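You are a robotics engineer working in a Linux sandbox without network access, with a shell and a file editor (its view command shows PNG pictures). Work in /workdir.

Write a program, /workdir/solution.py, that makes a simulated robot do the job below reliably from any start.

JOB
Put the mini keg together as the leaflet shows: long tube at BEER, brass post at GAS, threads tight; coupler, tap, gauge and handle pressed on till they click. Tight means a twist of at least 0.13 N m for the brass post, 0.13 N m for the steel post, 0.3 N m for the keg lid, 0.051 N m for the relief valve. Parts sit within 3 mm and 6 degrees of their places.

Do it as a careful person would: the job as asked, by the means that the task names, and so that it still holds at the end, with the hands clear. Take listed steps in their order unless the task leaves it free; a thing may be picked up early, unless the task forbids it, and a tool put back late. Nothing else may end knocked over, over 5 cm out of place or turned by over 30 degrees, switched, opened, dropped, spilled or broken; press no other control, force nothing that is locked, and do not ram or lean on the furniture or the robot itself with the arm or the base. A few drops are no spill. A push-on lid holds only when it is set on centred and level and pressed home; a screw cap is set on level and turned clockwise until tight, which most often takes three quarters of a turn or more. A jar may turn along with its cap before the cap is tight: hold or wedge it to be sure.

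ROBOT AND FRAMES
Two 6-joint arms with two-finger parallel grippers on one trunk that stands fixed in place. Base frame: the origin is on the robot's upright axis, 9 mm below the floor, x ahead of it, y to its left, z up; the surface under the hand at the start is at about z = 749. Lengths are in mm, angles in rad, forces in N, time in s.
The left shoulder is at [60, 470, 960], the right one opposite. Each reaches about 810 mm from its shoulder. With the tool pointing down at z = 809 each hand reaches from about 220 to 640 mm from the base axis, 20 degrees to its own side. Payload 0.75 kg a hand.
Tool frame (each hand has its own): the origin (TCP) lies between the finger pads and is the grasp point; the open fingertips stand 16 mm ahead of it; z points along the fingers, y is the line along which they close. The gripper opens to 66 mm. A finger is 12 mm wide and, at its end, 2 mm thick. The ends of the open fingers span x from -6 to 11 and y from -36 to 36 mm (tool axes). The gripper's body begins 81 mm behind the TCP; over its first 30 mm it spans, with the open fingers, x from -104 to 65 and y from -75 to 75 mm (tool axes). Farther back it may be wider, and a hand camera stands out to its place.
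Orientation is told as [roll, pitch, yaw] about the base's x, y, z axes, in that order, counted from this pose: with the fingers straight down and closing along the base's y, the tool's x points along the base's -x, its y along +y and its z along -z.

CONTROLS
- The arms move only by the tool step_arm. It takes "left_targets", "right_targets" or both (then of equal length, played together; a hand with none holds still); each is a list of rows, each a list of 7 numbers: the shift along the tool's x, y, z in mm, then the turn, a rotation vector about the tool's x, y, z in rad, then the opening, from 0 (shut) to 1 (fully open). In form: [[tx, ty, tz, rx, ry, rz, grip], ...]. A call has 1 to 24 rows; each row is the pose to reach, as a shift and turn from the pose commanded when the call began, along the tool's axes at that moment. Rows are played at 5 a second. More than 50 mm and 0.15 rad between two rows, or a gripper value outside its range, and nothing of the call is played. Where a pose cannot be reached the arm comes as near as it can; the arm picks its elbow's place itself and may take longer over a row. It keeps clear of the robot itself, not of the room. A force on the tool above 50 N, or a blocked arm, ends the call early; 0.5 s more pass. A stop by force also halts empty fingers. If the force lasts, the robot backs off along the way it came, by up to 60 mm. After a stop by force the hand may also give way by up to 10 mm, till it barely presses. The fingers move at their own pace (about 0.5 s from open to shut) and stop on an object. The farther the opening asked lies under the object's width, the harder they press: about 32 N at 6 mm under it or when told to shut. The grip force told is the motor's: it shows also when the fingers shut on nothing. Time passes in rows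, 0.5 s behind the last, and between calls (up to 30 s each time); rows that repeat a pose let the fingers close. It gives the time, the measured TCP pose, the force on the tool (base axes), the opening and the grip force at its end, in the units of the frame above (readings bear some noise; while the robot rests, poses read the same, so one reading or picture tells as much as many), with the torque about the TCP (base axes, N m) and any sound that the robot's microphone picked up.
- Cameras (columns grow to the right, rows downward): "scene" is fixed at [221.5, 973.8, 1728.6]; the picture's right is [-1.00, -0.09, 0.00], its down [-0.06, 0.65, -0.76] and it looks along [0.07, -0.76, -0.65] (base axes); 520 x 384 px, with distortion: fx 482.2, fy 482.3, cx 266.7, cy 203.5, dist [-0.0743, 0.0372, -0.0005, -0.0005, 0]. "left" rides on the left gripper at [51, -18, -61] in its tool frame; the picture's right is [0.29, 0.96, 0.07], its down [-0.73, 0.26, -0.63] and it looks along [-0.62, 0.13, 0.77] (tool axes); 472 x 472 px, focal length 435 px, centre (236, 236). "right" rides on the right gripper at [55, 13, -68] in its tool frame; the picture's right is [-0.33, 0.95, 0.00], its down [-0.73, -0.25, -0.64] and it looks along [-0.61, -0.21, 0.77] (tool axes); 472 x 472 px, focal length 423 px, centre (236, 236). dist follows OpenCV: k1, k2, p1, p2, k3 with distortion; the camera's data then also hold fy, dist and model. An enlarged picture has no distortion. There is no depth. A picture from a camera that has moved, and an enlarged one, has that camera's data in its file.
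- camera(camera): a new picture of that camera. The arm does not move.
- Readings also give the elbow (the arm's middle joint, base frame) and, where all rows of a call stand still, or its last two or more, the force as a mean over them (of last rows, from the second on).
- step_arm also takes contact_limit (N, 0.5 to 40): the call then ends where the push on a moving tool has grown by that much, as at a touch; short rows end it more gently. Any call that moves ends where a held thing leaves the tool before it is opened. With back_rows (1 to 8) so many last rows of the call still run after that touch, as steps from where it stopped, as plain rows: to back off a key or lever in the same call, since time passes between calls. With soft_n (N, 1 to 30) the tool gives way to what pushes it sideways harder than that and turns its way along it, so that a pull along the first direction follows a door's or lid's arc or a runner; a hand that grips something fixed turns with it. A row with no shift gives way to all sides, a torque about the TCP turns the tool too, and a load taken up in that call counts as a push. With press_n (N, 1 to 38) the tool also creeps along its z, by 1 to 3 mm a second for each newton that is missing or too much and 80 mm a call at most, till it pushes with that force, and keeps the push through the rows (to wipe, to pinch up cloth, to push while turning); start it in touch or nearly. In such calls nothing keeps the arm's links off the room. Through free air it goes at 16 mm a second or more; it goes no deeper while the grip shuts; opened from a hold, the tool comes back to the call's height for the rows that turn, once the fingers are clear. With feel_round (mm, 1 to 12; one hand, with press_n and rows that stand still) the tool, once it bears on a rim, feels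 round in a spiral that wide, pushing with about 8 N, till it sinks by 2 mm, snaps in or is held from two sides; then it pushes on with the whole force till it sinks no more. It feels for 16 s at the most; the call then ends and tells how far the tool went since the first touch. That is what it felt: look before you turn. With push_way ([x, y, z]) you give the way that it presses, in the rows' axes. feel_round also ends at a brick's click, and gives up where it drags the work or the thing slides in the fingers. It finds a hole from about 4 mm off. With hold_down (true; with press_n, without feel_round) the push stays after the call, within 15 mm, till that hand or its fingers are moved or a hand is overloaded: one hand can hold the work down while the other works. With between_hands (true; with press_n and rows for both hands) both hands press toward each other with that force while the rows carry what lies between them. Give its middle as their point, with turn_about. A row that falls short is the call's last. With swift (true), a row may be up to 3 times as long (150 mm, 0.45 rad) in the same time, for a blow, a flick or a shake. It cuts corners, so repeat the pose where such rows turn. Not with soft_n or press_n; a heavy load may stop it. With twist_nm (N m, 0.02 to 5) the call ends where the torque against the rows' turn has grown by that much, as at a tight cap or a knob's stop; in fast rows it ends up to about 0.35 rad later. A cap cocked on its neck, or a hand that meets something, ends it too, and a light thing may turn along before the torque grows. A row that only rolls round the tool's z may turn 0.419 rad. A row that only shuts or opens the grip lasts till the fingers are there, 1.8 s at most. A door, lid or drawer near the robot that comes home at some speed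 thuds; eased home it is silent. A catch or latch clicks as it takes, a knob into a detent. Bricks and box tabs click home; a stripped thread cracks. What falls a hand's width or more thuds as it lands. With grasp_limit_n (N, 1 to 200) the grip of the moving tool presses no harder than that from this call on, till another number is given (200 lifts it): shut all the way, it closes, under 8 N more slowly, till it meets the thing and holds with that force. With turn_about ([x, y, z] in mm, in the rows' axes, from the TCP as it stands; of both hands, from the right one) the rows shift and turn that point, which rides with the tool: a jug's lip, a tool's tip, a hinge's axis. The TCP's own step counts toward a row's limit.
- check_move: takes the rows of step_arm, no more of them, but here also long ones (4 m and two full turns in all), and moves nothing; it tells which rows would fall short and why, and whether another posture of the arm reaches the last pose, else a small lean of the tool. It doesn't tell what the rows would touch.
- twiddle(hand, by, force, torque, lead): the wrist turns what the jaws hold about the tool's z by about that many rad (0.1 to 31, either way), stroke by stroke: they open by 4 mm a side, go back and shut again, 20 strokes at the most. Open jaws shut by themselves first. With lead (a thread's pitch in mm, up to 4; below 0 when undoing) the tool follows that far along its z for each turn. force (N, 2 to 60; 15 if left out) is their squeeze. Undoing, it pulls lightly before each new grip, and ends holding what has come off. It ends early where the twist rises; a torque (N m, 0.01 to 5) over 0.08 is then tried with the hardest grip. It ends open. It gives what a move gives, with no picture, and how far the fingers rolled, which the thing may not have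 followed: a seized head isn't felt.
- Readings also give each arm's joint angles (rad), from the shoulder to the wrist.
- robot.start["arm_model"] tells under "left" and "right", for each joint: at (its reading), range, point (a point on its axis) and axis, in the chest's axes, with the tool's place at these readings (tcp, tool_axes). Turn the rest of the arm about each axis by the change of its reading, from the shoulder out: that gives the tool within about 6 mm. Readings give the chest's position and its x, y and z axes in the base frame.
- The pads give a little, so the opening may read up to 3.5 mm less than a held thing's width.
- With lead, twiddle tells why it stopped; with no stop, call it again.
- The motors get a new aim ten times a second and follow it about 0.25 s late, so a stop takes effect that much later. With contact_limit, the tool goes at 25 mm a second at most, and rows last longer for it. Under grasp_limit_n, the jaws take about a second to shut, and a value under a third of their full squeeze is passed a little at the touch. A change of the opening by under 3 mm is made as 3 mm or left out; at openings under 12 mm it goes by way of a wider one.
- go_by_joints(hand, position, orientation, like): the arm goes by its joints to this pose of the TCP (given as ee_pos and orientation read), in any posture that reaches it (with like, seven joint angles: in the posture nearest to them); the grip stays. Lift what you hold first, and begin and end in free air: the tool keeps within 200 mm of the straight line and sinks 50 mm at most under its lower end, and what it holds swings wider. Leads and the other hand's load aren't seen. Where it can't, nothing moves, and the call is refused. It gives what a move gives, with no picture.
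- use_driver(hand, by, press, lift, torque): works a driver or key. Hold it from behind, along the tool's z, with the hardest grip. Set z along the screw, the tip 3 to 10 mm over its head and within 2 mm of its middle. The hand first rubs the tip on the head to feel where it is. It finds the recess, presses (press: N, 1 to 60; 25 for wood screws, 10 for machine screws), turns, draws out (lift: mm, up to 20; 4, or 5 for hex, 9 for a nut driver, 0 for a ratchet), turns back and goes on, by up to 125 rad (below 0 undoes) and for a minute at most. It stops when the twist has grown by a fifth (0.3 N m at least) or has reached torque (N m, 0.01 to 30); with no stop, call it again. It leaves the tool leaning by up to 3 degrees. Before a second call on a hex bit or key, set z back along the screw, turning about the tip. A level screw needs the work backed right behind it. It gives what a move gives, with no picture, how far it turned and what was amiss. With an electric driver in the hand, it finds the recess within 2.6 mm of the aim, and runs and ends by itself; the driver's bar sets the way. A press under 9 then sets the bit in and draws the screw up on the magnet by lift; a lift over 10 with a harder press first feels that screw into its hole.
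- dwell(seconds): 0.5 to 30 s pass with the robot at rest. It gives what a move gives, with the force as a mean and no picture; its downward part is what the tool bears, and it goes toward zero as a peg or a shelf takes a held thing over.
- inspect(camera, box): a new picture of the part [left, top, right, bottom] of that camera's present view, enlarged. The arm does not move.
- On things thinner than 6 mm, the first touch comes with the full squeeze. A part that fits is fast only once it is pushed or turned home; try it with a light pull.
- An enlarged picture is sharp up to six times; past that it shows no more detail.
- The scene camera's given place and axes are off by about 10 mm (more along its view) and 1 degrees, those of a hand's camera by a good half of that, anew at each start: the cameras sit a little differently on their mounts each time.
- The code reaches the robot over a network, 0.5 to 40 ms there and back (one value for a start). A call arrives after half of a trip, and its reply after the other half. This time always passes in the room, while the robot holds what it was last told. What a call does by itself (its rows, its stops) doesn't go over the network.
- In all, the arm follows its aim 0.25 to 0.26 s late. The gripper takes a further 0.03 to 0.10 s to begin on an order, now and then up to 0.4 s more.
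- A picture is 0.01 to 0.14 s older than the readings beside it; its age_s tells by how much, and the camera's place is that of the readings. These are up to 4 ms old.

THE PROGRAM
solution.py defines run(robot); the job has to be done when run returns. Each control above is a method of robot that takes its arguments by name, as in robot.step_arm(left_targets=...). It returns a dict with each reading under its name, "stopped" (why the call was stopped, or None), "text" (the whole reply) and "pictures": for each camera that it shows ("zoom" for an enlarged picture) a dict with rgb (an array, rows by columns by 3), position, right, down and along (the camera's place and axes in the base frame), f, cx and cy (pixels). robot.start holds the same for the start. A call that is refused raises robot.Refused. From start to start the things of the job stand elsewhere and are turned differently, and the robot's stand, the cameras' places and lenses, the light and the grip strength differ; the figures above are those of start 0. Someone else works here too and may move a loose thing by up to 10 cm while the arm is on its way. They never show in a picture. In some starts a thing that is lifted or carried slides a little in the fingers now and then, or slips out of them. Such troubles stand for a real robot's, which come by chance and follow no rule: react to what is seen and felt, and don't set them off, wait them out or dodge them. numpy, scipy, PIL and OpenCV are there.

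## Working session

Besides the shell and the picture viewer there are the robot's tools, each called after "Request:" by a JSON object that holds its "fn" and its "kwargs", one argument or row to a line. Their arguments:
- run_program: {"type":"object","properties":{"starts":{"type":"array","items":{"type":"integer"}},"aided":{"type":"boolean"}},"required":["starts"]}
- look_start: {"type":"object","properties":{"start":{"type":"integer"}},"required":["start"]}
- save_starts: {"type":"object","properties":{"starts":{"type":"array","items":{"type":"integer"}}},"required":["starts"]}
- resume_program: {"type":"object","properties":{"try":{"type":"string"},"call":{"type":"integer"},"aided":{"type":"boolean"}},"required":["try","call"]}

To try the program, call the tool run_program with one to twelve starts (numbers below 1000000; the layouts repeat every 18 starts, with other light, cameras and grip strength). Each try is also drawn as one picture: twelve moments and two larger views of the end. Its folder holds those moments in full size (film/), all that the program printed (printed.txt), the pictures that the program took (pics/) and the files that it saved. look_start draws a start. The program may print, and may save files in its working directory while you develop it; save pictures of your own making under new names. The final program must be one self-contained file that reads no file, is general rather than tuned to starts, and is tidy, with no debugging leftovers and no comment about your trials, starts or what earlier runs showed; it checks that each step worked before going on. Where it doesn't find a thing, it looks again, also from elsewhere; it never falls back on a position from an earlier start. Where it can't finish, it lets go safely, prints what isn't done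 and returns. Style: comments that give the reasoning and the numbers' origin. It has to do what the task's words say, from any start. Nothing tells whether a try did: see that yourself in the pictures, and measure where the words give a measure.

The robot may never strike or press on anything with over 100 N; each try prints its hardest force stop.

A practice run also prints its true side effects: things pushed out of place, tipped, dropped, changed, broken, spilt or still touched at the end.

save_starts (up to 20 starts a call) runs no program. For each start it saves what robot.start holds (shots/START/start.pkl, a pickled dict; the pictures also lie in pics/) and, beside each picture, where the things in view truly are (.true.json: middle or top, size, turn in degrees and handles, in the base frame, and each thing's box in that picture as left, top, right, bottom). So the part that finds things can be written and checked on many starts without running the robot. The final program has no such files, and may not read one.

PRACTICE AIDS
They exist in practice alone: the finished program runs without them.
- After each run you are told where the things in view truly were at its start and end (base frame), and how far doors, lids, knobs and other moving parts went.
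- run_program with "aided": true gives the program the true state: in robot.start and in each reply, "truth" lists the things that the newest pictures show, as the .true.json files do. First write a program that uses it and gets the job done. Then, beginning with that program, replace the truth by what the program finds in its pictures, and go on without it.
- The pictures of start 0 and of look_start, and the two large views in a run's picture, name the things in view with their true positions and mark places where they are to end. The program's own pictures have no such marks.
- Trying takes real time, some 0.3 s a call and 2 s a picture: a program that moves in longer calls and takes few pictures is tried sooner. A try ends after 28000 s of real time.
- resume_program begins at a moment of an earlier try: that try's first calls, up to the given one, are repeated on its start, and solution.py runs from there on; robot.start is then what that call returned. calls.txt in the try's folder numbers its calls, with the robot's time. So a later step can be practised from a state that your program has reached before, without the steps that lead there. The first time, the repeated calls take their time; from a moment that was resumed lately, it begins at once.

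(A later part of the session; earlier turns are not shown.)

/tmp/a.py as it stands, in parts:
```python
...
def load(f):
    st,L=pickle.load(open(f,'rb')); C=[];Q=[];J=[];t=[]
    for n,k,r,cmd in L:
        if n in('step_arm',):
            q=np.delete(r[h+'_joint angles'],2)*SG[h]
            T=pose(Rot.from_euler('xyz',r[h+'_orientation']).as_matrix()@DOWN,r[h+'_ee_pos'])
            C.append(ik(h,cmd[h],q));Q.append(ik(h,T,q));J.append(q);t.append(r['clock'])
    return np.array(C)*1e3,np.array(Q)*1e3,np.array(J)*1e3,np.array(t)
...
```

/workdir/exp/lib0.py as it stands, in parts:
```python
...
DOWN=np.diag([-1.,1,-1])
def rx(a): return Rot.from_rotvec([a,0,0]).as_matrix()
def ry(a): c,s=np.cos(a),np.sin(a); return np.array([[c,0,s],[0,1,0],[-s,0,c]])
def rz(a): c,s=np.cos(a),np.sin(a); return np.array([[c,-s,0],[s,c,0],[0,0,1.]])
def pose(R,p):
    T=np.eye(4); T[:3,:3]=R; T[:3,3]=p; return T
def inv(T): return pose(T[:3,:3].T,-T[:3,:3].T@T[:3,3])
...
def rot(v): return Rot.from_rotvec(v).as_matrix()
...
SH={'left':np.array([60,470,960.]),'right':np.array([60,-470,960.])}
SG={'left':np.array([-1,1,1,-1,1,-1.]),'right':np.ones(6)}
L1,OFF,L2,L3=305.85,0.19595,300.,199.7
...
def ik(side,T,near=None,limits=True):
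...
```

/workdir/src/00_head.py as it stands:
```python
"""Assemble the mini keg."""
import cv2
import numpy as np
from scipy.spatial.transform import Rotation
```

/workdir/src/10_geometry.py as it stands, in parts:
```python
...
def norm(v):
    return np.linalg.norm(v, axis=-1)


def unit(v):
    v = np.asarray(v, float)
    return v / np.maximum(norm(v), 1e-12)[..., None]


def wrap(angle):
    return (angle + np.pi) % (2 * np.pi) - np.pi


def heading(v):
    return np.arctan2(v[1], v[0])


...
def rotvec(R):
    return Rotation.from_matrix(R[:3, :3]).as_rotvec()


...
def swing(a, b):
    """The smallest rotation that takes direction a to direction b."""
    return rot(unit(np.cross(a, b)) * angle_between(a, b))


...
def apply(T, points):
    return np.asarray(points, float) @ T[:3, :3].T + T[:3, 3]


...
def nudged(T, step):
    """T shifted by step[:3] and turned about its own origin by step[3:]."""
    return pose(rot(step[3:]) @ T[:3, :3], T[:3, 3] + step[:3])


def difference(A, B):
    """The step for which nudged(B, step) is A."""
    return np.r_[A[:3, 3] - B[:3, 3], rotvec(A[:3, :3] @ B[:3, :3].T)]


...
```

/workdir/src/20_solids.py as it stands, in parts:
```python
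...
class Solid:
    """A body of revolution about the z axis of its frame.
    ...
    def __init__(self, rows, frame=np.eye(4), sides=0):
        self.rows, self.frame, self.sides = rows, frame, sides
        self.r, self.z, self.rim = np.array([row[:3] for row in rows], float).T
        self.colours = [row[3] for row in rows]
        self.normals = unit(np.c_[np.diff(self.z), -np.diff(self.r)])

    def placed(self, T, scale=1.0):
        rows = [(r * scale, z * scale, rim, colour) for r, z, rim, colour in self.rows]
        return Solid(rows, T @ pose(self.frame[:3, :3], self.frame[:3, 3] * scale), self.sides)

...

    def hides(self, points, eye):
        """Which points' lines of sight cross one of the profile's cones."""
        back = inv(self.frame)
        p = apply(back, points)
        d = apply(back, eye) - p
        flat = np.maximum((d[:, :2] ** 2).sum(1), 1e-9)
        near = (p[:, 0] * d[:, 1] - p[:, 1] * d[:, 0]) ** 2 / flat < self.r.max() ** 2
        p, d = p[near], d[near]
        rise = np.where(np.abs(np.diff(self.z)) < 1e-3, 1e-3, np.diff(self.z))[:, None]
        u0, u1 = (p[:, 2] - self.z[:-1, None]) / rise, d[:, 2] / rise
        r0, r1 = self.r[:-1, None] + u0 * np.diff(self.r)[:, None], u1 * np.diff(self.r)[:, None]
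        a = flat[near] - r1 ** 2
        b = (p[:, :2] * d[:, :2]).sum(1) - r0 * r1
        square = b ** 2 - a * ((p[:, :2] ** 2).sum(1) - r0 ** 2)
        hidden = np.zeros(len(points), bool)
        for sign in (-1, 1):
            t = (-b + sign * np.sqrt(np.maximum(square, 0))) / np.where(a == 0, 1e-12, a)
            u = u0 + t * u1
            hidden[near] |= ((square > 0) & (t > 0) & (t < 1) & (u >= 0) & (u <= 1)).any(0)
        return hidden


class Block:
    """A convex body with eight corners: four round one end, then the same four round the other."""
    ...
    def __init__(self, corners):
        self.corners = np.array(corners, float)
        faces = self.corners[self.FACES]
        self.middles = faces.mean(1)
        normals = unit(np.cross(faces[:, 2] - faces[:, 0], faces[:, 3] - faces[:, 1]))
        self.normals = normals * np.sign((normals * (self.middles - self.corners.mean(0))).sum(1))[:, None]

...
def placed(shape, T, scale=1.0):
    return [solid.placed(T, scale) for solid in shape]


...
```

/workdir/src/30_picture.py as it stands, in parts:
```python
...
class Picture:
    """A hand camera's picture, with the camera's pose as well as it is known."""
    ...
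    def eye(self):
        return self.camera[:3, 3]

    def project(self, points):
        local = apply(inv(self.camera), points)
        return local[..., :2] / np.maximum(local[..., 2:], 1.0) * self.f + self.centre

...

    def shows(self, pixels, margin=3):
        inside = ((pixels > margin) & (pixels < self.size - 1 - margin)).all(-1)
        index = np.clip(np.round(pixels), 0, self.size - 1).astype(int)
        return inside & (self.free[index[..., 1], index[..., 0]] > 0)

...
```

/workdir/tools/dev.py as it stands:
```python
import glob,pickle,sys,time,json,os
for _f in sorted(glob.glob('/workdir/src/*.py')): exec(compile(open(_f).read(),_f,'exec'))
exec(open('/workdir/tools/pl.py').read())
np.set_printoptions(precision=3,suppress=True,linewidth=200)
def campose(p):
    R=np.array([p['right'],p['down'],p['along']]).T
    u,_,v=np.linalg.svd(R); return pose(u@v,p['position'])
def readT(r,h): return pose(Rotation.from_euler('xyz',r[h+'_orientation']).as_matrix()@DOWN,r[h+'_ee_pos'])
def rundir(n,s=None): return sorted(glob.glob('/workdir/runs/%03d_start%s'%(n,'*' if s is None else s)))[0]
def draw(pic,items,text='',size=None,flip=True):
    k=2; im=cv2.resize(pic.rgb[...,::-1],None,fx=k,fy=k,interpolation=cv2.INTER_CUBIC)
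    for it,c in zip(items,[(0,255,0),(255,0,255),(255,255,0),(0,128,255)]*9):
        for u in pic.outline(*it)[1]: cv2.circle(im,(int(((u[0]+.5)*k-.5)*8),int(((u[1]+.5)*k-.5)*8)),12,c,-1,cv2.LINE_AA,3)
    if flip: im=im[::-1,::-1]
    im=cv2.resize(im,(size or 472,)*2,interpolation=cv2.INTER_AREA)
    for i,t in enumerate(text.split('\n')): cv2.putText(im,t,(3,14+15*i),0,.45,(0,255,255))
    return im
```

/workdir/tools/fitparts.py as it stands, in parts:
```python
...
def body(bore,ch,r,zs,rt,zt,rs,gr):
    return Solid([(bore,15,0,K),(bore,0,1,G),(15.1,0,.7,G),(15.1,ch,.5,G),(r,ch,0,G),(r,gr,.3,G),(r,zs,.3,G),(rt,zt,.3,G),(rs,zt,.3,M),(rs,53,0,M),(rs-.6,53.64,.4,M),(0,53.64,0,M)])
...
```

View /workdir/start0/pics/000_scene.png

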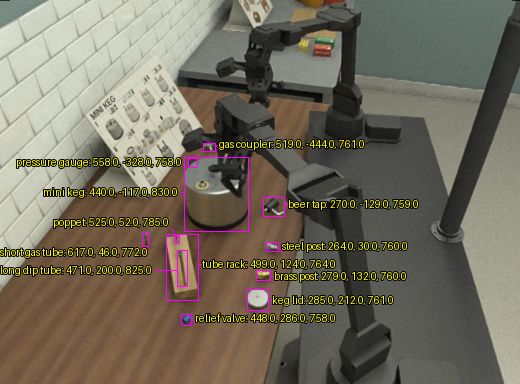

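```bash
cd /workdir && cat exp/e6.py | head -60; cat > /tmp/fr.py <<'EOF'
exec(open('/workdir/exp/lib0.py').read())
np.set_printoptions(precision=1,suppress=True,linewidth=200)
def chain(h,q):
    A=rz(q[0]); s=SH[h]; el=s+A@ry(q[1]+OFF)[:,2]*L1
    B=A@ry(q[1]+q[2]); w=el+B[:,2]*L2; C=B@rz(q[3]); R=C@ry(q[4])@rz(q[5]); t=w+R[:,2]*L3
    return pose(R,t),np.array([s,s,el,w,w,w]),np.array([[0,0,1],A[:,1],A[:,1],B[:,2],C[:,1],R[:,2]])
def grav(h,q):
    T,P,A=chain(h,q); ms=[(0.8,P[1]+(P[2]-P[1])*.68,1),(1.2,P[2]+(P[3]-P[2])*.55,2),(0.9,(T@[-10,0,-110,1])[:3],5)]
    return np.array([sum(np.cross(c-P[j],[0,0,-9.81e-3*m])@A[j] for m,c,k in ms if k>=j) for j in range(6)])
for s in (0,7):
    st,L=pickle.load(open(f'/workdir/runs/007_start{s}/log.pkl','rb'))
    for h in SH:
        Q=[];C=[]
        for n,k,r,c in L:
            if n=='dwell':
                T=pose(Rot.from_euler('xyz',r[h+'_orientation']).as_matrix()@DOWN,r[h+'_ee_pos']); q0=np.delete(r[h+'_joint angles'],2)*SG[h]
                q=ik(h,T,q0,False); qc=ik(h,c[h],q0,False)
                if not Q or np.abs(q-Q[-1]).max()>0.02: Q.append(q);C.append(qc)
        Q=np.array(Q);C=np.array(C); E=(Q-C)[1:]*1e3; D=np.diff(Q,axis=0); G=np.array([grav(h,q) for q in Q[1:]])
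        print(s,h,len(Q))
        for j in range(6):
            m=np.abs(D[:,j])>0.03; d=np.sign(D[m,j]); g=G[m,j]
            A=np.c_[np.ones(m.sum()),g,-d,-d*np.abs(g)]; x=np.linalg.solve(A.T@A+1e-3*np.eye(4),A.T@E[m,j])
            print('  j',j,x,'res %.1f'%(E[m,j]-A@x).std(),'g',np.array([g.min(),g.max()]))
EOF
python3 /tmp/fr.py
```

```text
def main(b):
    h='right'
    T=pose(rz(0.45)@DOWN,[450,-280,960])
    b.go(h,T); q=ik(h,T)
    for i in range(20): b.play(h,[fk(h,q)])
    for j in range(5):
        q[j]+=[0,.03,.015,0,0][j]
        for i in range(40):
            q[j]+=0.001
            b.play(h,[fk(h,q)]*2)
    for k in range(4):
        b.play(h,[fk(h,q-0.05)]*2+[fk(h,q)])
        for i in range(9): b.play(h,[fk(h,q)])
0 left 37
  j 0 [-0.2  0.   2.7  0. ] res 0.7 g [0. 0.]
  j 1 [2.6 2.4 9.  1.3] res 1.9 g [ 3.4 11.6]
  j 2 [ 55.6  -9.9 -31.7   7.9] res 4.9 g [4.5 5.1]
  j 3 [1.1 9.9 0.7 3.6] res 2.8 g [-0.6  0.7]
  j 4 [-2.5 15.2  4.7 -6.9] res 4.0 g [-0.1  0.6]
  j 5 [ 0.5 23.6  2.8  1.4] res 3.5 g [-0.1  0.1]
0 right 37
  j 0 [-0.2  0.   2.4  0. ] res 1.2 g [0. 0.]
  j 1 [ 7.1  1.6 19.5 -0.2] res 5.2 g [ 5.9 10.9]
  j 2 [-19.3   5.7  -3.5   2.2] res 4.0 g [4.2 4.9]
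  j 3 [0.3 8.1 2.6 1.6] res 2.4 g [-0.5  0.6]
  j 4 [ 0.4  2.4  4.9 -1.9] res 3.4 g [-0.3  0.4]
  j 5 [-1.  50.3  3.4  7.5] res 3.0 g [-0.1  0.1]
7 left 37
  j 0 [-0.   0.   2.7  0. ] res 1.3 g [0. 0.]
  j 1 [6.  1.9 5.8 1.3] res 1.9 g [ 3.3 10.3]
  j 2 [ 9.2 -0.5 -1.5  1.8] res 4.5 g [4.1 4.9]
  j 3 [0.  7.1 2.7 3.4] res 2.7 g [-0.5  0.6]
  j 4 [ 0.8  9.5  3.6 -6.2] res 2.8 g [-0.3  0.4]
  j 5 [ 0.4 20.5  3.5 24.2] res 3.2 g [-0.1  0.1]
7 right 37
  j 0 [-0.2  0.   2.   0. ] res 1.0 g [0. 0.]
  j 1 [ 5.4  2.1 10.3  1.1] res 2.3 g [ 4.6 10.8]
  j 2 [ 29.2  -4.8 -34.7   9. ] res 3.8 g [4.4 4.9]
  j 3 [-0.   9.1  1.2  3.1] res 2.4 g [-0.5  0.6]
  j 4 [-0.4 14.4  2.1 -2.1] res 3.4 g [-0.2  0.5]
  j 5 [-0.8 -3.3  2.5 -3.3] res 3.1 g [-0.1  0.1]
```

```bash
cd /workdir && tail -30 runs/010_start0/printed.txt | cut -c1-220; python3 - <<'EOF'
import json,glob
names=set()
for f in glob.glob('/workdir/shots/*/pics/*.true.json'):
    for t in json.load(open(f))['things']: names.add(t['name'])
print(names)
EOF
cat tools/lay2.py | head -30; cat tools/pl.py
```

```text
Traceback (most recent call last):
  File "solution.py", line 93, in run
    try: main(b)
         ~~~~^^^
  File "solution.py", line 106, in main
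    b.play(h,[fk(h,q-0.05)]*2+[fk(h,q)])
    ~~~~~~^^^^^^^^^^^^^^^^^^^^^^^^^^^^^^
  File "solution.py", line 70, in play
    r=s.call('step_arm',**{h+'_targets':rows},**k)
  File "solution.py", line 49, in call
    r=getattr(s.r,name)(**k)
Refused: row 1 steps farther than a row can; nothing moved
{'mini keg', 'lid seal', 'pressure gauge', 'tap handle', 'short gas tube', 'keg lid', 'brass post', 'gas coupler', 'long dip tube', 'poppet', 'beer tap', 'steel post', 'tube rack', 'mini keg leaflet', 'drying board', 'relief valve'}
import json,pickle,numpy as np,cv2,collections
A=collections.defaultdict(list)
for s in range(18):
    T={}
    for c in ('scene','left','right'):
        for t in json.load(open(f'shots/{s}/pics/000_{c}.true.json'))['things']:
            T[(t['name'],tuple(t['centre']))]=t
    for k,t in T.items(): A[t['name']].append((s,t))
for n,l in sorted(A.items()):
    print(n,len(l),'tilts',sorted(set(t['tilt'] for s,t in l)),'size',np.min([t['size'] for s,t in l],0),np.max([t['size'] for s,t in l],0))
    print('   ',' '.join('%d:(%d,%d)'%(s,t['centre'][0],t['centre'][1]) for s,t in l))
    dl=[np.hypot(t['centre'][0]-60,t['centre'][1]-470) for s,t in l]; dr=[np.hypot(t['centre'][0]-60,t['centre'][1]+470) for s,t in l]
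    print('    dL',np.round(dl).astype(int).tolist(),'\n    dR',np.round(dr).astype(int).tolist())
print([ (s,t['foot_top_z'],t['size'][0],t['yaw']) for s,t in A['mini keg']])
import numpy as np, cv2
COL=[(200,0,0),(0,0,220),(0,150,0),(0,140,220),(160,0,160),(90,90,90)]
def panel(series,title='',w=500,h=300,line=True):
    im=np.full((h,w,3),255,np.uint8)
    X=np.concatenate([np.asarray(s[0],float) for s in series]);Y=np.concatenate([np.asarray(s[1],float) for s in series])
    x0,x1,y0,y1=X.min(),X.max()+1e-9,Y.min(),Y.max()+1e-9
    f=lambda x,y:(int(50+(x-x0)/(x1-x0)*(w-60)),int(h-20-(y-y0)/(y1-y0)*(h-40)))
    for t in np.linspace(0,1,5):
        y=y0+t*(y1-y0); cv2.line(im,f(x0,y),f(x1,y),(225,)*3); cv2.putText(im,'%.3g'%y,(0,f(x0,y)[1]),0,0.35,(0,0,0))
        x=x0+t*(x1-x0); cv2.line(im,f(x,y0),f(x,y1),(225,)*3); cv2.putText(im,'%.3g'%x,(f(x,y0)[0]-15,h-4),0,0.35,(0,0,0))
    for s,c in zip(series,COL):
        P=[f(x,y) for x,y in zip(*s)]
        for p in P: cv2.circle(im,p,2,c,-1)
        if line:
            for a,b in zip(P,P[1:]): cv2.line(im,a,b,c)
    cv2.putText(im,title,(60,12),0,0.45,(0,0,0)); return im
def grid(ims,cols,path='/tmp/m.png'):
    ims=list(ims)
    while len(ims)%cols: ims.append(np.zeros_like(ims[0]))
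    cv2.imwrite(path,np.vstack([np.hstack(ims[r:r+cols]) for r in range(0,len(ims),cols)]))
```

```bash
cd /workdir && cat > src/25_parts.py <<'EOF'
# ---------------------------------------------------------------------------
# The parts, measured in close-up pictures of the smallest kit. All parts of a
# kit share one scale, which the calibration finds. A part's origin is the middle
# of the end that goes on first, and its z points up once it is fitted. Barb,
# spout and dial point along -y. The keg's origin is the middle of its top face,
# and its x points from GAS to BEER.
# ---------------------------------------------------------------------------
PORT, KEG_HEIGHT, KEG_RADIUS = 62.8, 143.6, 91.9


def rod(start, end, radius, rim, colour):
    way = np.subtract(end, start)
    rows = [(radius, 0, 0, colour), (radius, norm(way), rim, colour), (0, norm(way), 0, colour)]
    return Solid(rows, pose(swing(EZ, unit(way)), start))


def port_shape(x, colour):
    return Solid([(17.57, 0, 1, colour), (12.83, 0, 0.4, "steel"), (12.83, 1.7, 0, "steel"), (12.33, 2.2, 0.4, "steel"),
                  (6.85, 2.2, 0, "steel"), (6.85, 10.28, 0, "steel"), (5.95, 11.18, 0.3, "steel"),
                  (4.24, 11.18, 1, "hole"), (4.24, 0, 0, "hole")], at(x, 0, 0))


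def tube_shape(length):
    return [Solid([(0, 0, 0, "steel"), (3.79, 0, 0.5, "steel"), (3.79, length - 1.93, 0, "steel"),
                   (6.485, length - 1.93, 0.5, "steel"), (6.485, length, 1, "steel"), (3.4, length, 0.6, "hole"),
                   (3.4, length - 9, 0, "hole")])]


def post_shape(metal):
    return [Solid([(7.47, 0, 0, metal), (10.5, 0, 0.7, metal), (10.5, 13.24, 0.7, metal), (9.14, 13.24, 0, metal)], sides=6),
            Solid([(7.47, 8, 0, "hole"), (7.47, 0, 1, metal), (9.14, 0, 0, metal), (9.14, 13.24, 0.3, metal),
                   (9.14, 23.14, 1, "black"), (9.14, 24.86, 1, metal), (9.14, 30.38, 0, metal), (7.87, 31.55, 0.3, metal),
                   (4.18, 31.55, 0.7, "hole"), (4.18, 27, 0, "hole")])]


def socket_body(colour):
    return Solid([(10.78, 15, 0, "hole"), (10.78, 0, 1, colour), (15.1, 0, 0.7, colour), (15.1, 11.48, 0.5, colour),
                  (13.23, 11.48, 0, colour), (13.23, 18.78, 0.3, colour), (13.23, 40.18, 0.3, colour),
                  (10.46, 43.09, 0.3, colour), (3.75, 43.09, 0.3, "steel"), (3.75, 53, 0, "steel"),
                  (3.15, 53.64, 0.4, "steel"), (0, 53.64, 0, "steel")])


SHAPES = {
    "keg": [Solid([(0, -KEG_HEIGHT, 0, "black"), (90.4, -KEG_HEIGHT, 0, "black"), (KEG_RADIUS, -142.1, 0, "black"),
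                   (KEG_RADIUS, -122.6, 0, "black"), (90.26, -121.6, 0.5, "steel")]
                  + [(80.81 + 9.45 * np.cos(a), 9.45 * (np.sin(a) - 1), 0, "steel") for a in np.linspace(0, np.pi / 2, 6)]
                  + [(22.69, 0, 0, "steel"), (22.69, 15.97, 0, "steel"), (21.93, 16.87, 0.4, "steel"),
                     (19.72, 16.87, 1, "hole"), (19.72, 0, 0, "hole")]),
            port_shape(-PORT, "yellow"), port_shape(PORT, "black")],
    "short tube": tube_shape(44.89),
    "long tube": tube_shape(143.2),
    "poppet": [Solid([(0, 0, 0, "steel"), (2.4, 0, 0.3, "steel"), (2.4, 6.74, 0, "steel"), (5.2, 6.74, 0.7, "steel"),
                      (5.2, 19.52, 1, "red"), (5.29, 21.39, 0.2, "red"), (3.6, 22.96, 0, "red"), (2.81, 22.96, 1, "steel"),
                      (1.93, 25.87, 0.4, "steel"), (0, 25.87, 0, "steel")])],
    "brass post": post_shape("brass"),
    "steel post": post_shape("steel"),
    "seal": [Solid([(23.72, 0.3, 0, "red"), (24, 0, 0, "red"), (27.45, 0, 0, "red"), (27.75, 0.3, 0, "red"),
                    (27.75, 4.45, 0, "red"), (27.45, 4.75, 0.3, "red"), (24, 4.75, 0.3, "red"), (23.72, 4.45, 0, "red"),
                    (23.72, 0.3, 0, "red"), (24, 0, 0, "red")])],
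    "lid": [Solid([(23, 0, 0, "steel"), (27.8, 0, 0.5, "steel"), (27.8, 14.79, 1, "steel"), (26.2, 17.02, 1, "steel"),
                   (3.78, 17.02, 0, "steel"), (3.78, 23.2, 0, "steel"), (3.1, 23.95, 0.3, "steel"), (0, 23.95, 0, "steel")])],
    "valve": [Solid([(4.2, 6, 0, "hole"), (4.2, 0, 1, "blue"), (8.95, 0, 0.7, "blue"), (9.03, 8.3, 0.2, "blue"),
                     (9.03, 16.01, 0.5, "blue"), (5.62, 19.98, 0.5, "blue"), (1.68, 19.98, 0.7, "steel"),
                     (1.68, 24.92, 0.4, "steel"), (0, 24.92, 0, "steel")])],
    "coupler": [socket_body("grey"), rod((0, -12, 31.46), (0, -28.64, 31.46), 4.35, 0.5, "steel")],
    "tap": [socket_body("black"), rod((0, -12, 32.63), (0, -36.78, 32.63), 3.82, 0, "steel"),
            rod((0, -36.78, 32.63), (0, -44.23, 18.09), 3.82, 0.5, "steel")],
    "gauge": [Solid([(4.4, 8, 0, "hole"), (4.4, 0, 1, "brass"), (8.19, 0, 0.7, "brass"), (8.19, 11.06, 0.7, "brass"),
                     (5.82, 11.06, 0, "brass"), (5.82, 16, 0, "brass")]),
              Solid([(0, -8.57, 0, "black"), (17.21, -8.57, 0.4, "black"), (19.1, -6.68, 0.4, "black"),
                     (19.1, 8.57, 1, "white"), (0, 8.57, 0, "white")], pose(rx(np.pi / 2), (0, 0, 34.54)))],
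    "handle": [Solid([(4.2, 8, 0, "hole"), (4.2, 0, 1, "steel"), (8.15, 0, 0.7, "steel"), (8.15, 11.03, 1, "wood"),
                      (11.5, 55.51, 0, "wood"), (10.49, 60.23, 0.2, "wood"), (6.84, 62.93, 0.2, "wood"),
                      (0, 62.93, 0, "wood")])],
}
EOF
python3 - <<'EOF'
import re
p='/workdir/src/20_solids.py'; s=open(p).read()
s=s.replace('''    def hides(self, points, eye):
        """Which points' lines''','''    def distance(self, points):
        """How far the points lie outside, with each outer wall taken as a full cylinder."""
        p = apply(inv(self.frame), points)
        walls = np.flatnonzero(self.normals[:, 0] > 0.05)
        radii = np.maximum(self.r[walls], self.r[walls + 1]) / (np.cos(np.pi / self.sides) if self.sides else 1)
        out = norm(p[..., :2])[..., None] - radii
        over = np.maximum(self.z[walls] - p[..., 2:], p[..., 2:] - self.z[walls + 1])
        return np.where((out > 0) & (over > 0), np.hypot(out, over), np.maximum(out, over)).min(-1)

    def hides(self, points, eye):
        """Which points' lines''')
s=s.replace('''    def hides(self, points, eye):
        return np.zeros(len(points), bool)
''','''    def distance(self, points):
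        return (points @ self.normals.T - (self.normals * self.middles).sum(1)).max(-1)

    def hides(self, points, eye):
        return np.zeros(len(points), bool)


def box(length, width, height):
    return Block([(x * length / 2, y * width / 2, z) for z in (height, 0) for x, y in ((1, 1), (-1, 1), (-1, -1), (1, -1))])
''')
s=s.replace('''        self.normals = unit(np.c_[np.diff(self.z), -np.diff(self.r)])
''','''        self.normals = unit(np.c_[np.diff(self.z), -np.diff(self.r)])
        self.extent = norm(frame[:3, 3]) + np.hypot(self.r, self.z).max()
''')
s=s.replace('''        faces = self.corners[self.FACES]
''','''        self.extent = norm(self.corners).max()
        faces = self.corners[self.FACES]
''')
open(p,'w').write(s)
EOF
cat > src/35_chain.py <<'EOF'
# ---------------------------------------------------------------------------
# An arm's geometry. Lengths and ranges are those of robot.start["arm_model"];
# the ranges are narrowed a little, and the elbow is kept from stretching straight.
# ---------------------------------------------------------------------------
UPPER_ARM, CRANK, FOREARM, HAND = 305.85, 0.19595, 300.0, 199.7
LOWEST = np.array([-3.0, -1.7, 0.45, -3.0, -1.78, -3.0])
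HIGHEST = np.array([3.0, 1.19, 2.9, 3.0, 2.15, 3.0])
WIDEST = 66.0


def spins(axis, angles):
    """Rotation matrices about one axis, for an array of angles."""
    cross = np.cross(np.eye(3), axis)
    angles = np.asarray(angles)[..., None, None]
    return np.eye(3) + np.sin(angles) * cross + (1 - np.cos(angles)) * (cross @ cross)


class Chain:
    """Joint readings to tool pose and back.

    The errors are what the readings don't know of: six joint offsets, the tilt (2)
    and shift (3) of the shoulder, and the three links' lengths.
    """

    def __init__(self, shoulder, errors=np.zeros(14)):
        self.offsets = errors[:6]
        self.base = pose(rot([errors[6], errors[7], 0]), shoulder + errors[8:11])
        self.upper, self.fore, self.hand = np.array([UPPER_ARM, FOREARM, HAND]) + errors[11:14]

    def links(self, joints):
        """Elbow, wrist and tool pose, for one posture or an array of them."""
        q = (joints + self.offsets).T
        waist = self.base[:3, :3] @ spins(EZ, q[0])
        elbow = self.base[:3, 3] + (waist @ spins(EY, q[1] + CRANK))[..., 2] * self.upper
        forearm = waist @ spins(EY, q[1] + q[2])
        wrist = elbow + forearm[..., 2] * self.fore
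        T = np.zeros(wrist.shape[:-1] + (4, 4)) + np.eye(4)
        T[..., :3, :3] = forearm @ spins(EZ, q[3]) @ spins(EY, q[4]) @ spins(EZ, q[5])
        T[..., :3, 3] = wrist + T[..., :3, 2] * self.hand
        return elbow, wrist, T

    def tool(self, joints):
        return self.links(joints)[2]

    def solutions(self, T):
        """The two elbow-up postures for a tool pose (the wrist can bend either way), in range or not."""
        T = inv(self.base) @ T
        wrist = T[:3, 3] - T[:3, 2] * self.hand
        bend = np.arccos(np.clip((wrist @ wrist - self.upper ** 2 - self.fore ** 2) / (2 * self.upper * self.fore), -1, 1))
        lean = (np.arctan2(np.hypot(*wrist[:2]), wrist[2])
                - np.arctan2(self.fore * np.sin(bend), self.upper + self.fore * np.cos(bend)))
        M = (rz(heading(wrist)) @ ry(lean + bend)).T @ T[:3, :3]
        return np.array([[heading(wrist), lean - CRANK, bend + CRANK, np.arctan2(s * M[1, 2], s * M[0, 2]),
                          s * np.arctan2(np.hypot(M[0, 2], M[1, 2]), M[2, 2]), np.arctan2(s * M[2, 1], -s * M[2, 0])]
                         for s in (1, -1)]) - self.offsets

    def postures(self, T):
        return [q for q in wrap(self.solutions(T)) if in_range(q)]

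    def nearest(self, T, near):
        """The posture for T that the arm comes to from a posture near it."""
        return near + min(wrap(self.solutions(T) - near), key=norm)

    def line(self, start, T, step=12.0):
        """The postures along the straight way from a posture to the pose T."""
        first = self.tool(start)
        way = difference(T, first)
        count = int(max(norm(way[:3]) / step, norm(way[3:]) / 0.08)) + 1
        path = [start]
        for share in np.arange(1, count + 1) / count:
            path.append(self.nearest(nudged(first, way * share), path[-1]))
        return np.array(path[1:])


def in_range(joints, margin=0.0):
    return bool(np.all((joints > LOWEST + margin) & (joints < HIGHEST - margin)))


def fingers(opening):
    """The corners of the two fingers' front 41 mm, from their outlines in the hand cameras."""
    corners = np.array([(-1.8, 0, 16), (8.3, 0, 16), (8.3, 1.6, 16), (-1.8, 1.6, 16),
                        (-15.9, 3.84, -25), (15, 3.84, -25), (16.5, 19.5, -25), (-13.9, 19.5, -25)])
    return [(corners + EY * opening / 2) * [1, side, 1] for side in (1, -1)]


def gripper_balls(opening):
    """Balls (x, y, z, radius in the tool frame) that cover the fingers and the gripper's body."""
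    balls = []
    for finger in fingers(opening):
        ends = [np.vstack([end, (end[[0, 2]] + end[[1, 3]]) / 2]) for end in (finger[:4], finger[4:])]
        for share in (0, 0.15, 0.35, 0.6, 0.9, 1.3, 1.75):
            balls += [(*point, 0) for point in ends[0] + share * (ends[1] - ends[0])]
    balls += [(x, y, -96, 17) for x in (-16, 16) for y in (-61, -31, 0, 31, 61)]  # the fingers' rail
    balls += [(55, y, z, 15) for y in (-12, 12) for z in (-75, -95)]  # the camera
    balls += [(x, 0, -115, 30) for x in (-45, -85)]  # the bracket opposite it
    return np.array(balls + [(0, 0, z, 40) for z in (-130, -165, -200)], float)
EOF
cat > src/40_room.py <<'EOF'
# ---------------------------------------------------------------------------
# What stands on the table, and how far an arm is from it.
# ---------------------------------------------------------------------------
class Trouble(Exception):
    """A step did not work."""


class Thing:
    """A part or an obstacle. While a hand holds it, in_hand is its pose in that tool's frame."""

    def __init__(self, name, shape, T):
        self.name, self.shape, self.T = name, shape, T
        self.in_hand = None
        self.extent = max(solid.extent for solid in shape)

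    @property
    def place(self):
        return self.T[:3, 3]

    def distance(self, points):
        local = apply(inv(self.T), points)
        return np.min([solid.distance(local) for solid in self.shape], axis=0)

    def balls(self):
        """Points on the rims, in the part's frame, as balls without radius."""
        around = spins(EZ, np.arange(8) * np.pi / 4)[..., 0]
        rims = [apply(solid.frame, around * r + EZ * z) for solid in self.shape for r, z in zip(solid.r, solid.z)]
        points = np.vstack(rims + [apply(solid.frame, np.outer(np.arange(solid.z.min(), solid.z.max(), 15), EZ))
                                   for solid in self.shape])
        points = points[np.unique(np.round(points / 4), axis=0, return_index=True)[1]]
        return np.c_[points, np.zeros(len(points))]


class Room:
    def __init__(self):
        self.table = 760.0  # the highest that the task allows, till the calibration has measured it
        self.scale = 1.07  # the middle of the kits' sizes, likewise
        self.things = []
        self.arms = []

    def clearance(self, balls, ignore=(), enough=60.0):
        """For each set of balls, the smallest distance to the table and to what is not in a hand."""
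        gaps = np.minimum(balls[..., 2] - balls[..., 3] - self.table, enough) if "table" not in ignore else (
            np.full(balls.shape[:-1], enough))
        for thing in self.things:
            if thing.in_hand is None and thing not in ignore:
                near = norm(balls[..., :3] - thing.place) - balls[..., 3] < thing.extent + enough
                if near.any():
                    gaps[near] = np.minimum(gaps[near], thing.distance(balls[near][:, :3]) - balls[near][:, 3])
        return gaps.min(-1)

    def solids(self, ignore=()):
        """The parts' solids in the base frame, which may hide what a camera looks for."""
        return [solid.placed(thing.T) for thing in self.things if thing not in ignore
                for solid in thing.shape if isinstance(solid, Solid)]


def carried(balls, T):
    """The balls at each of the poses T."""
    points = balls[:, :3] @ np.swapaxes(T[..., :3, :3], -1, -2) + T[..., None, :3, 3]
    return np.concatenate([points, np.broadcast_to(balls[:, 3:], points.shape[:-1] + (1,))], -1)
EOF
cat > src/45_arm.py <<'EOF'
# ---------------------------------------------------------------------------
# Driving one arm.
# ---------------------------------------------------------------------------
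def camera_pose(data):
    u, _, v = np.linalg.svd(np.array([data["right"], data["down"], data["along"]], float).T)
    return pose(u @ v, data["position"])


class Arm:
    """One arm with its gripper and camera.

    The robot reads and commands poses of an ideal arm (self.ideal); the calibrated
    chain (self.chain) tells where the tool truly is. Joint readings link the two.
    """

    def __init__(self, robot, side, room):
        self.robot, self.side, self.room = robot, side, room
        self.sign = 1 if side == "left" else -1
        self.shoulder = np.array([60.0, 470.0 * self.sign, 960.0])
        self.ideal = self.chain = Chain(self.shoulder)
        self.held = None
        self.drag = np.array([2.5, 8, 6, 3, 3, 3]) * 1e-3  # half the friction bands, measured in free moves
        self.way = np.zeros(6)  # the direction in which each joint was last driven
        self.read(robot.start)
        self.command = self.joints - self.lag(self.joints, self.way)
        self.opening = self.width
        self.lens = robot.camera(camera=side)["pictures"][side]
        self.mount = inv(self.tool) @ camera_pose(self.lens)
        room.arms.append(self)

    def read(self, reply):
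        side = self.side
        T = pose(Rotation.from_euler("xyz", reply[side + "_orientation"]).as_matrix() @ DOWN, reply[side + "_ee_pos"])
        # The pose is read more finely than the joints. The left arm counts its rolls the other way.
        coarse = np.delete(reply[side + "_joint angles"], 2) * [-self.sign, 1, 1, -self.sign, 1, -self.sign]
        self.joints = self.ideal.nearest(T, coarse) if abs(coarse[4]) > 0.05 else coarse
        self.force, self.torque = np.array(reply[side + "_contact_force"]), np.array(reply[side + "_torque"])
        self.width, self.reply = reply[side + "_grip_width"], reply
        if self.held:
            self.held.T = self.tool @ self.held.in_hand

    @property
    def tool(self):
        return self.chain.tool(self.joints)

    def lag(self, joints, way):
        """Reading less command, for joints that were driven that way. The shoulder's grows with the reach."""
        reach = norm((self.ideal.links(joints)[1] - self.shoulder)[:2])
        sag = np.array([0, 0.005 + 4e-5 * reach, 0.007, 0, 0.001, 0])
        return sag - way * (self.drag + [0, 2.4e-5 * reach, 0, 0, 0, 0])

    def step(self, poses, **options):
        """One call of step_arm through poses of the ideal arm."""
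        back = inv(self.ideal.tool(self.command))
        rows = [[*(back @ T)[:3, 3], *rotvec(back @ T), min(self.opening / WIDEST, 1.0)] for T in poses]
        self.read(self.robot.step_arm(**{self.side + "_targets": np.array(rows).tolist()}, **options))
        return self.reply

    def follow(self, path, rest=0, **options):
        """Drive through the postures, leading each joint by its friction. Gives why it stopped early, or None."""
        commands, last = [self.command], self.joints
        for joints in path:
            moving = np.abs(joints - last) > 5e-4
            self.way = np.where(moving, np.sign(joints - last), self.way)
            last = np.where(moving, joints, last)
            goal = joints - self.lag(joints, self.way)
            # A row may span 50 mm and 0.15 rad; the joints are also kept slow.
            size = difference(self.ideal.tool(goal), self.ideal.tool(commands[-1]))
            count = int(max(norm(size[:3]) / 46, norm(size[3:]) / 0.14, np.abs(goal - commands[-1]).max() / 0.2)) + 1
            commands += list(np.linspace(commands[-1], goal, count + 1)[1:])
        commands = commands[1:] + commands[-1:] * rest
        start = self.joints
        for first in range(0, len(commands), 24):
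            batch = np.array(commands[first:first + 24])
            stopped = self.step(self.ideal.tool(batch), **options)["stopped"]
            self.command = batch[-1]
            if stopped or np.abs(self.joints - self.command).max() > 0.15:
                self.forget_command()
                return stopped or "the arm did not follow"
        # Rows count from the robot's last command, which is never told: keep its estimate in step.
        moved = np.abs(self.joints - start) > 0.002
        self.command = self.command + 0.5 * moved * (self.joints - path[-1])
        return None

    def forget_command(self):
        """After the robot has moved or stopped by itself, take its command to be where it rests."""
        self.way = np.zeros(6)
        self.command = self.joints - self.lag(self.joints, self.way)

    def drive(self, path, rest=0):
        stopped = self.follow(path, rest)
        if stopped:
            raise Trouble(f"the {self.side} arm was stopped: {stopped}")

    def line(self, T, step=12.0, rest=0):
        self.drive(self.chain.line(self.joints, T, step), rest)

    def grip(self, opening, **options):
        self.opening = opening
        return self.step([self.ideal.tool(self.command)] * 2, **options)

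    def balls(self, joints, opening=None, load=None):
        """Balls that cover gripper, load and arm in the postures."""
        elbow, wrist, T = self.chain.links(np.atleast_2d(joints))
        local = gripper_balls(self.width if opening is None else opening)
        if load is not None:
            local = np.vstack([local, load])
        links = np.stack([elbow + (end - elbow) * share for end in (wrist, self.shoulder) for share in np.arange(0, 1, 0.17)], 1)
        return np.concatenate([carried(local, T), np.concatenate([links, np.full(links.shape[:2] + (1,), 40)], -1)], 1)

    def clearance(self, joints, ignore=(), opening=None, load=None, enough=60.0):
        """For each posture, how far the arm is from the room and from the other arm."""
        balls = self.balls(joints, opening, load)
        gaps = self.room.clearance(balls, ignore, enough)
        for other in self.room.arms:
            if other is not self and other not in ignore:
                theirs = other.balls(other.joints)[0]
                near = balls[:, :, 1] * other.sign > (theirs[:, 1] * other.sign).min() - 80 - enough
                apart = np.full(near.shape, enough)
                apart[near] = (cdist(balls[near][:, :3], theirs[:, :3]) - theirs[:, 3]).min(1) - balls[near][:, 3]
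                gaps = np.minimum(gaps, apart.min(1))
        return np.where(folded(np.atleast_2d(joints)), -1.0, gaps)

    def sweep(self, start, end):
        """Postures evenly spaced in the joints, a row apart."""
        tools = self.chain.tool(np.linspace(start, end, 9))
        shift = norm(np.diff(tools[:, :3, 3], axis=0)).max() * 8
        turn = np.linalg.norm(np.diff(tools[:, :3, :3], axis=0), axis=(1, 2)).max() * 8 / np.sqrt(2)
        return np.linspace(start, end, int(max(shift / 40, turn / 0.13, np.abs(end - start).max() / 0.18)) + 2)[1:]

    def route(self, goal, margin=35.0):
        """A free way to a posture: straight in the joints if it can be, else by way of postures higher up."""
        load = carried(self.held.balls(), self.held.in_hand) if self.held else None
        ends = np.array([self.joints, goal])
        end_places, end_gaps = self.chain.tool(ends)[:, :3, 3], self.clearance(ends, load=load)

        def free(start, end):
            path = self.sweep(start, end)
            path = np.linspace(start, end, 2 * len(path) + 1)
            # Near an end that is itself close to something, the margin grows with the distance from that end.
            away = norm(self.chain.tool(path)[:, None, :3, 3] - end_places)
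            return np.all(self.clearance(path, load=load) >= np.minimum((end_gaps - 2 + 0.2 * away).min(1), margin))

        if free(*ends):
            return self.sweep(*ends)
        chance = np.random.default_rng(0)
        for attempt in range(300):
            vias = ends + chance.normal(0, 0.004 * attempt ** 0.8, (2, 6)) * [1, 1, 1, 2, 2, 2]
            vias[:, 1] -= chance.uniform(0.5, 1) * min(0.1 + 0.03 * attempt, 0.8)  # leaning back lifts the hand
            legs = list(zip([ends[0], *vias], [*vias, goal]))
            if in_range(vias) and all(free(*legs[i]) for i in (1, 0, 2)):
                return np.vstack([self.sweep(*leg) for leg in legs])
        raise Trouble(f"the {self.side} arm has no free way")

    def travel(self, goal, rest=2):
        self.drive(self.route(goal), rest)

    def look(self, point=None, span=0.0):
        """A picture, enlarged so as to show span mm round the point."""
        camera = self.tool @ self.mount
        full = self.lens["rgb"].shape[0]
        corner, size = np.zeros(2), full
        if point is not None:
            local = apply(inv(camera), point)
            depth = max(local[2], 20.0)
            size = int(np.clip(span * self.lens["f"] / depth, full / 6, full))
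            middle = local[:2] / depth * self.lens["f"] + [self.lens["cx"], self.lens["cy"]]
            corner = np.clip(middle - size / 2, 0, full - size)
        corner = corner.astype(int)
        reply = self.robot.inspect(camera=self.side, box=np.r_[corner, corner + size].tolist())
        picture = Picture(reply["pictures"]["zoom"], camera)
        for finger in fingers(self.width):
            picture.cover(apply(self.tool, np.vstack([finger[:4], finger[:4] + 1.4 * (finger[4:] - finger[:4])])))
        return picture


def folded(joints):
    return np.abs(joints[..., 4]) > 2.15
EOF
python3 - <<'EOF'
p='/workdir/src/30_picture.py'; s=open(p).read()
s=s.replace('''    def shows(self, pixels, margin=3):''','''    def cover(self, corners):
        """Mark what lies behind a convex body as unseen."""
        hull = cv2.convexHull(np.clip(self.project(corners), -2e4, 2e4).astype(np.int32))
        cv2.fillConvexPoly(self.free, hull, 0)
        cv2.polylines(self.free, [hull], True, 0, int(4 + self.f / 120))

    def shows(self, pixels, margin=3):''')
open(p,'w').write(s)
p='/workdir/src/00_head.py'; s=open(p).read()
s=s.replace("from scipy.spatial.transform","from scipy.spatial.distance import cdist\nfrom scipy.spatial.transform")
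open(p,'w').write(s)
EOF
python3 - <<'EOF'
exec(open('/workdir/tools/dev.py').read())
print(spins(EZ,0.3),rz(0.3))
c=Chain(np.array([60,470,960.]),np.random.randn(14)*0.02)
q=np.array([.3,.2,1.2,.5,-1,2.]); print(c.nearest(c.tool(q),q+.1)); print(c.tool(np.array([q,q])).shape)
st=pickle.load(open('/workdir/shots/0/start.pkl','rb')); print({k:(v if k!='rgb' else v.shape) for k,v in st['pictures']['left'].items()})
for s in list(range(21))+[36,1006,20009]:
    st=pickle.load(open(f'/workdir/shots/{s}/start.pkl','rb')); print(s,st['left_ee_pos'],st['right_ee_pos'],st['pictures']['left']['rgb'].shape,st['pictures']['scene']['rgb'].shape,np.round(st['pictures']['scene']['position']))
EOF
```

```text
[[ 0.955 -0.296  0.   ]
 [ 0.296  0.955  0.   ]
 [ 0.     0.     1.   ]] [[ 0.955 -0.296  0.   ]
 [ 0.296  0.955  0.   ]
 [ 0.     0.     1.   ]]
[ 0.3  0.2  1.2  0.5 -1.   2. ]
(2, 4, 4)
{'position': array([ 290.1,   76.9, 1103. ]), 'right': array([-0.288,  0.956, -0.055]), 'down': array([0.733, 0.257, 0.63 ]), 'along': array([ 0.617,  0.142, -0.774]), 'f': 434.8, 'cx': 236.0, 'cy': 236.0, 'age_s': 0.032, 'rgb': (472, 472, 3)}
0 [340.5, 96.7, 1040.1] [314.3, -163.2, 1080.7] (472, 472, 3) (384, 520, 3) [ 222.  974. 1729.]
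1 [347.9, 66.2, 1009.9] [291.2, -201.9, 1110.0] (472, 472, 3) (384, 520, 3) [  70. -781. 1718.]
2 [453.3, 345.9, 1035.9] [286.8, -44.5, 1039.5] (472, 472, 3) (384, 520, 3) [-556.  348. 1872.]
3 [275.4, 91.7, 1054.6] [325.3, -140.4, 1023.7] (472, 472, 3) (384, 520, 3) [ 371. -827. 1462.]
4 [312.0, 168.4, 1090.6] [341.3, -92.4, 998.5] (472, 472, 3) (384, 520, 3) [-201. -749. 1825.]
5 [299.1, 190.4, 1106.5] [282.8, -64.9, 1083.5] (472, 472, 3) (384, 520, 3) [ -79.  312. 2175.]
6 [347.7, 69.3, 1012.4] [399.7, -289.0, 1058.6] (472, 472, 3) (384, 520, 3) [ -37. -889. 1430.]
7 [364.9, 204.9, 1009.2] [317.4, -156.6, 1032.2] (472, 472, 3) (384, 520, 3) [  78.  121. 1832.]
8 [290.1, 13.0, 1062.6] [278.9, -352.5, 1113.0] (472, 472, 3) (384, 520, 3) [ -96. -936. 1434.]
9 [272.4, 100.7, 1085.4] [263.8, -121.4, 1094.3] (472, 472, 3) (384, 520, 3) [ 257.  718. 1538.]
10 [264.3, 120.4, 1088.1] [269.6, -108.0, 1084.8] (472, 472, 3) (384, 520, 3) [ 237. -730. 1618.]
11 [332.6, 712.5, 1059.7] [307.9, -174.4, 1071.6] (472, 472, 3) (384, 520, 3) [ -68.  713. 1756.]
12 [344.5, 82.8, 1040.4] [309.2, -172.0, 1111.3] (472, 472, 3) (384, 520, 3) [ 228. -850. 1473.]
13 [327.6, 134.3, 1005.1] [272.8, -99.6, 1079.3] (472, 472, 3) (384, 520, 3) [  -74. -1041.  1736.]
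14 [342.7, 89.4, 1006.3] [260.2, -128.2, 1094.4] (472, 472, 3) (384, 520, 3) [ 184. -774. 1583.]
15 [391.0, 273.4, 1032.1] [284.5, -56.7, 1078.5] (472, 472, 3) (384, 520, 3) [ -86.  655. 2022.]
16 [329.5, 130.8, 1006.6] [309.3, -173.3, 1095.4] (472, 472, 3) (384, 520, 3) [  35.  631. 2001.]
17 [340.8, 98.7, 1035.6] [261.5, -126.6, 1095.6] (472, 472, 3) (384, 520, 3) [  315. -1060.  1420.]
18 [335.0, 114.4, 1014.7] [388.3, -298.7, 1042.1] (472, 472, 3) (384, 520, 3) [  64.  423. 1730.]
19 [350.5, 51.2, 1009.8] [310.9, -280.3, 1091.9] (472, 472, 3) (384, 520, 3) [-281.  353. 1596.]
20 [424.0, 345.7, 1044.7] [345.9, -75.8, 1021.4] (472, 472, 3) (384, 520, 3) [ 168. -366. 1869.]
36 [275.3, 90.6, 1060.0] [311.5, -169.2, 1101.2] (472, 472, 3) (384, 520, 3) [ 302.  688. 1534.]
1006 [333.8, 119.3, 1006.6] [304.6, -181.6, 1121.1] (472, 472, 3) (384, 520, 3) [ 166. -236. 1894.]
20009 [313.7, 164.3, 1104.2] [376.9, -179.7, 999.4] (472, 472, 3) (384, 520, 3) [-151.  724. 1956.]
```

```bash
cd /workdir && wc -l src/*.py
ls runs/003_start0/pics runs/002_start1/pics | head -30
```

```text
    5 src/00_head.py
   87 src/10_geometry.py
  158 src/20_solids.py
   75 src/25_parts.py
  183 src/30_picture.py
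   96 src/35_chain.py
   61 src/40_room.py
  178 src/45_arm.py
  843 total
runs/002_start1/pics:
000_left.json
000_left.png
000_right.json
000_right.png
000_scene.json
000_scene.png

runs/003_start0/pics:
000_left.json
000_left.png
000_right.json
000_right.png
000_scene.json
000_scene.png
002_right.json
002_right.png
003_zoom.json
003_zoom.png
004_zoom.json
004_zoom.png
005_zoom.json
005_zoom.png
006_zoom.json
006_zoom.png
```

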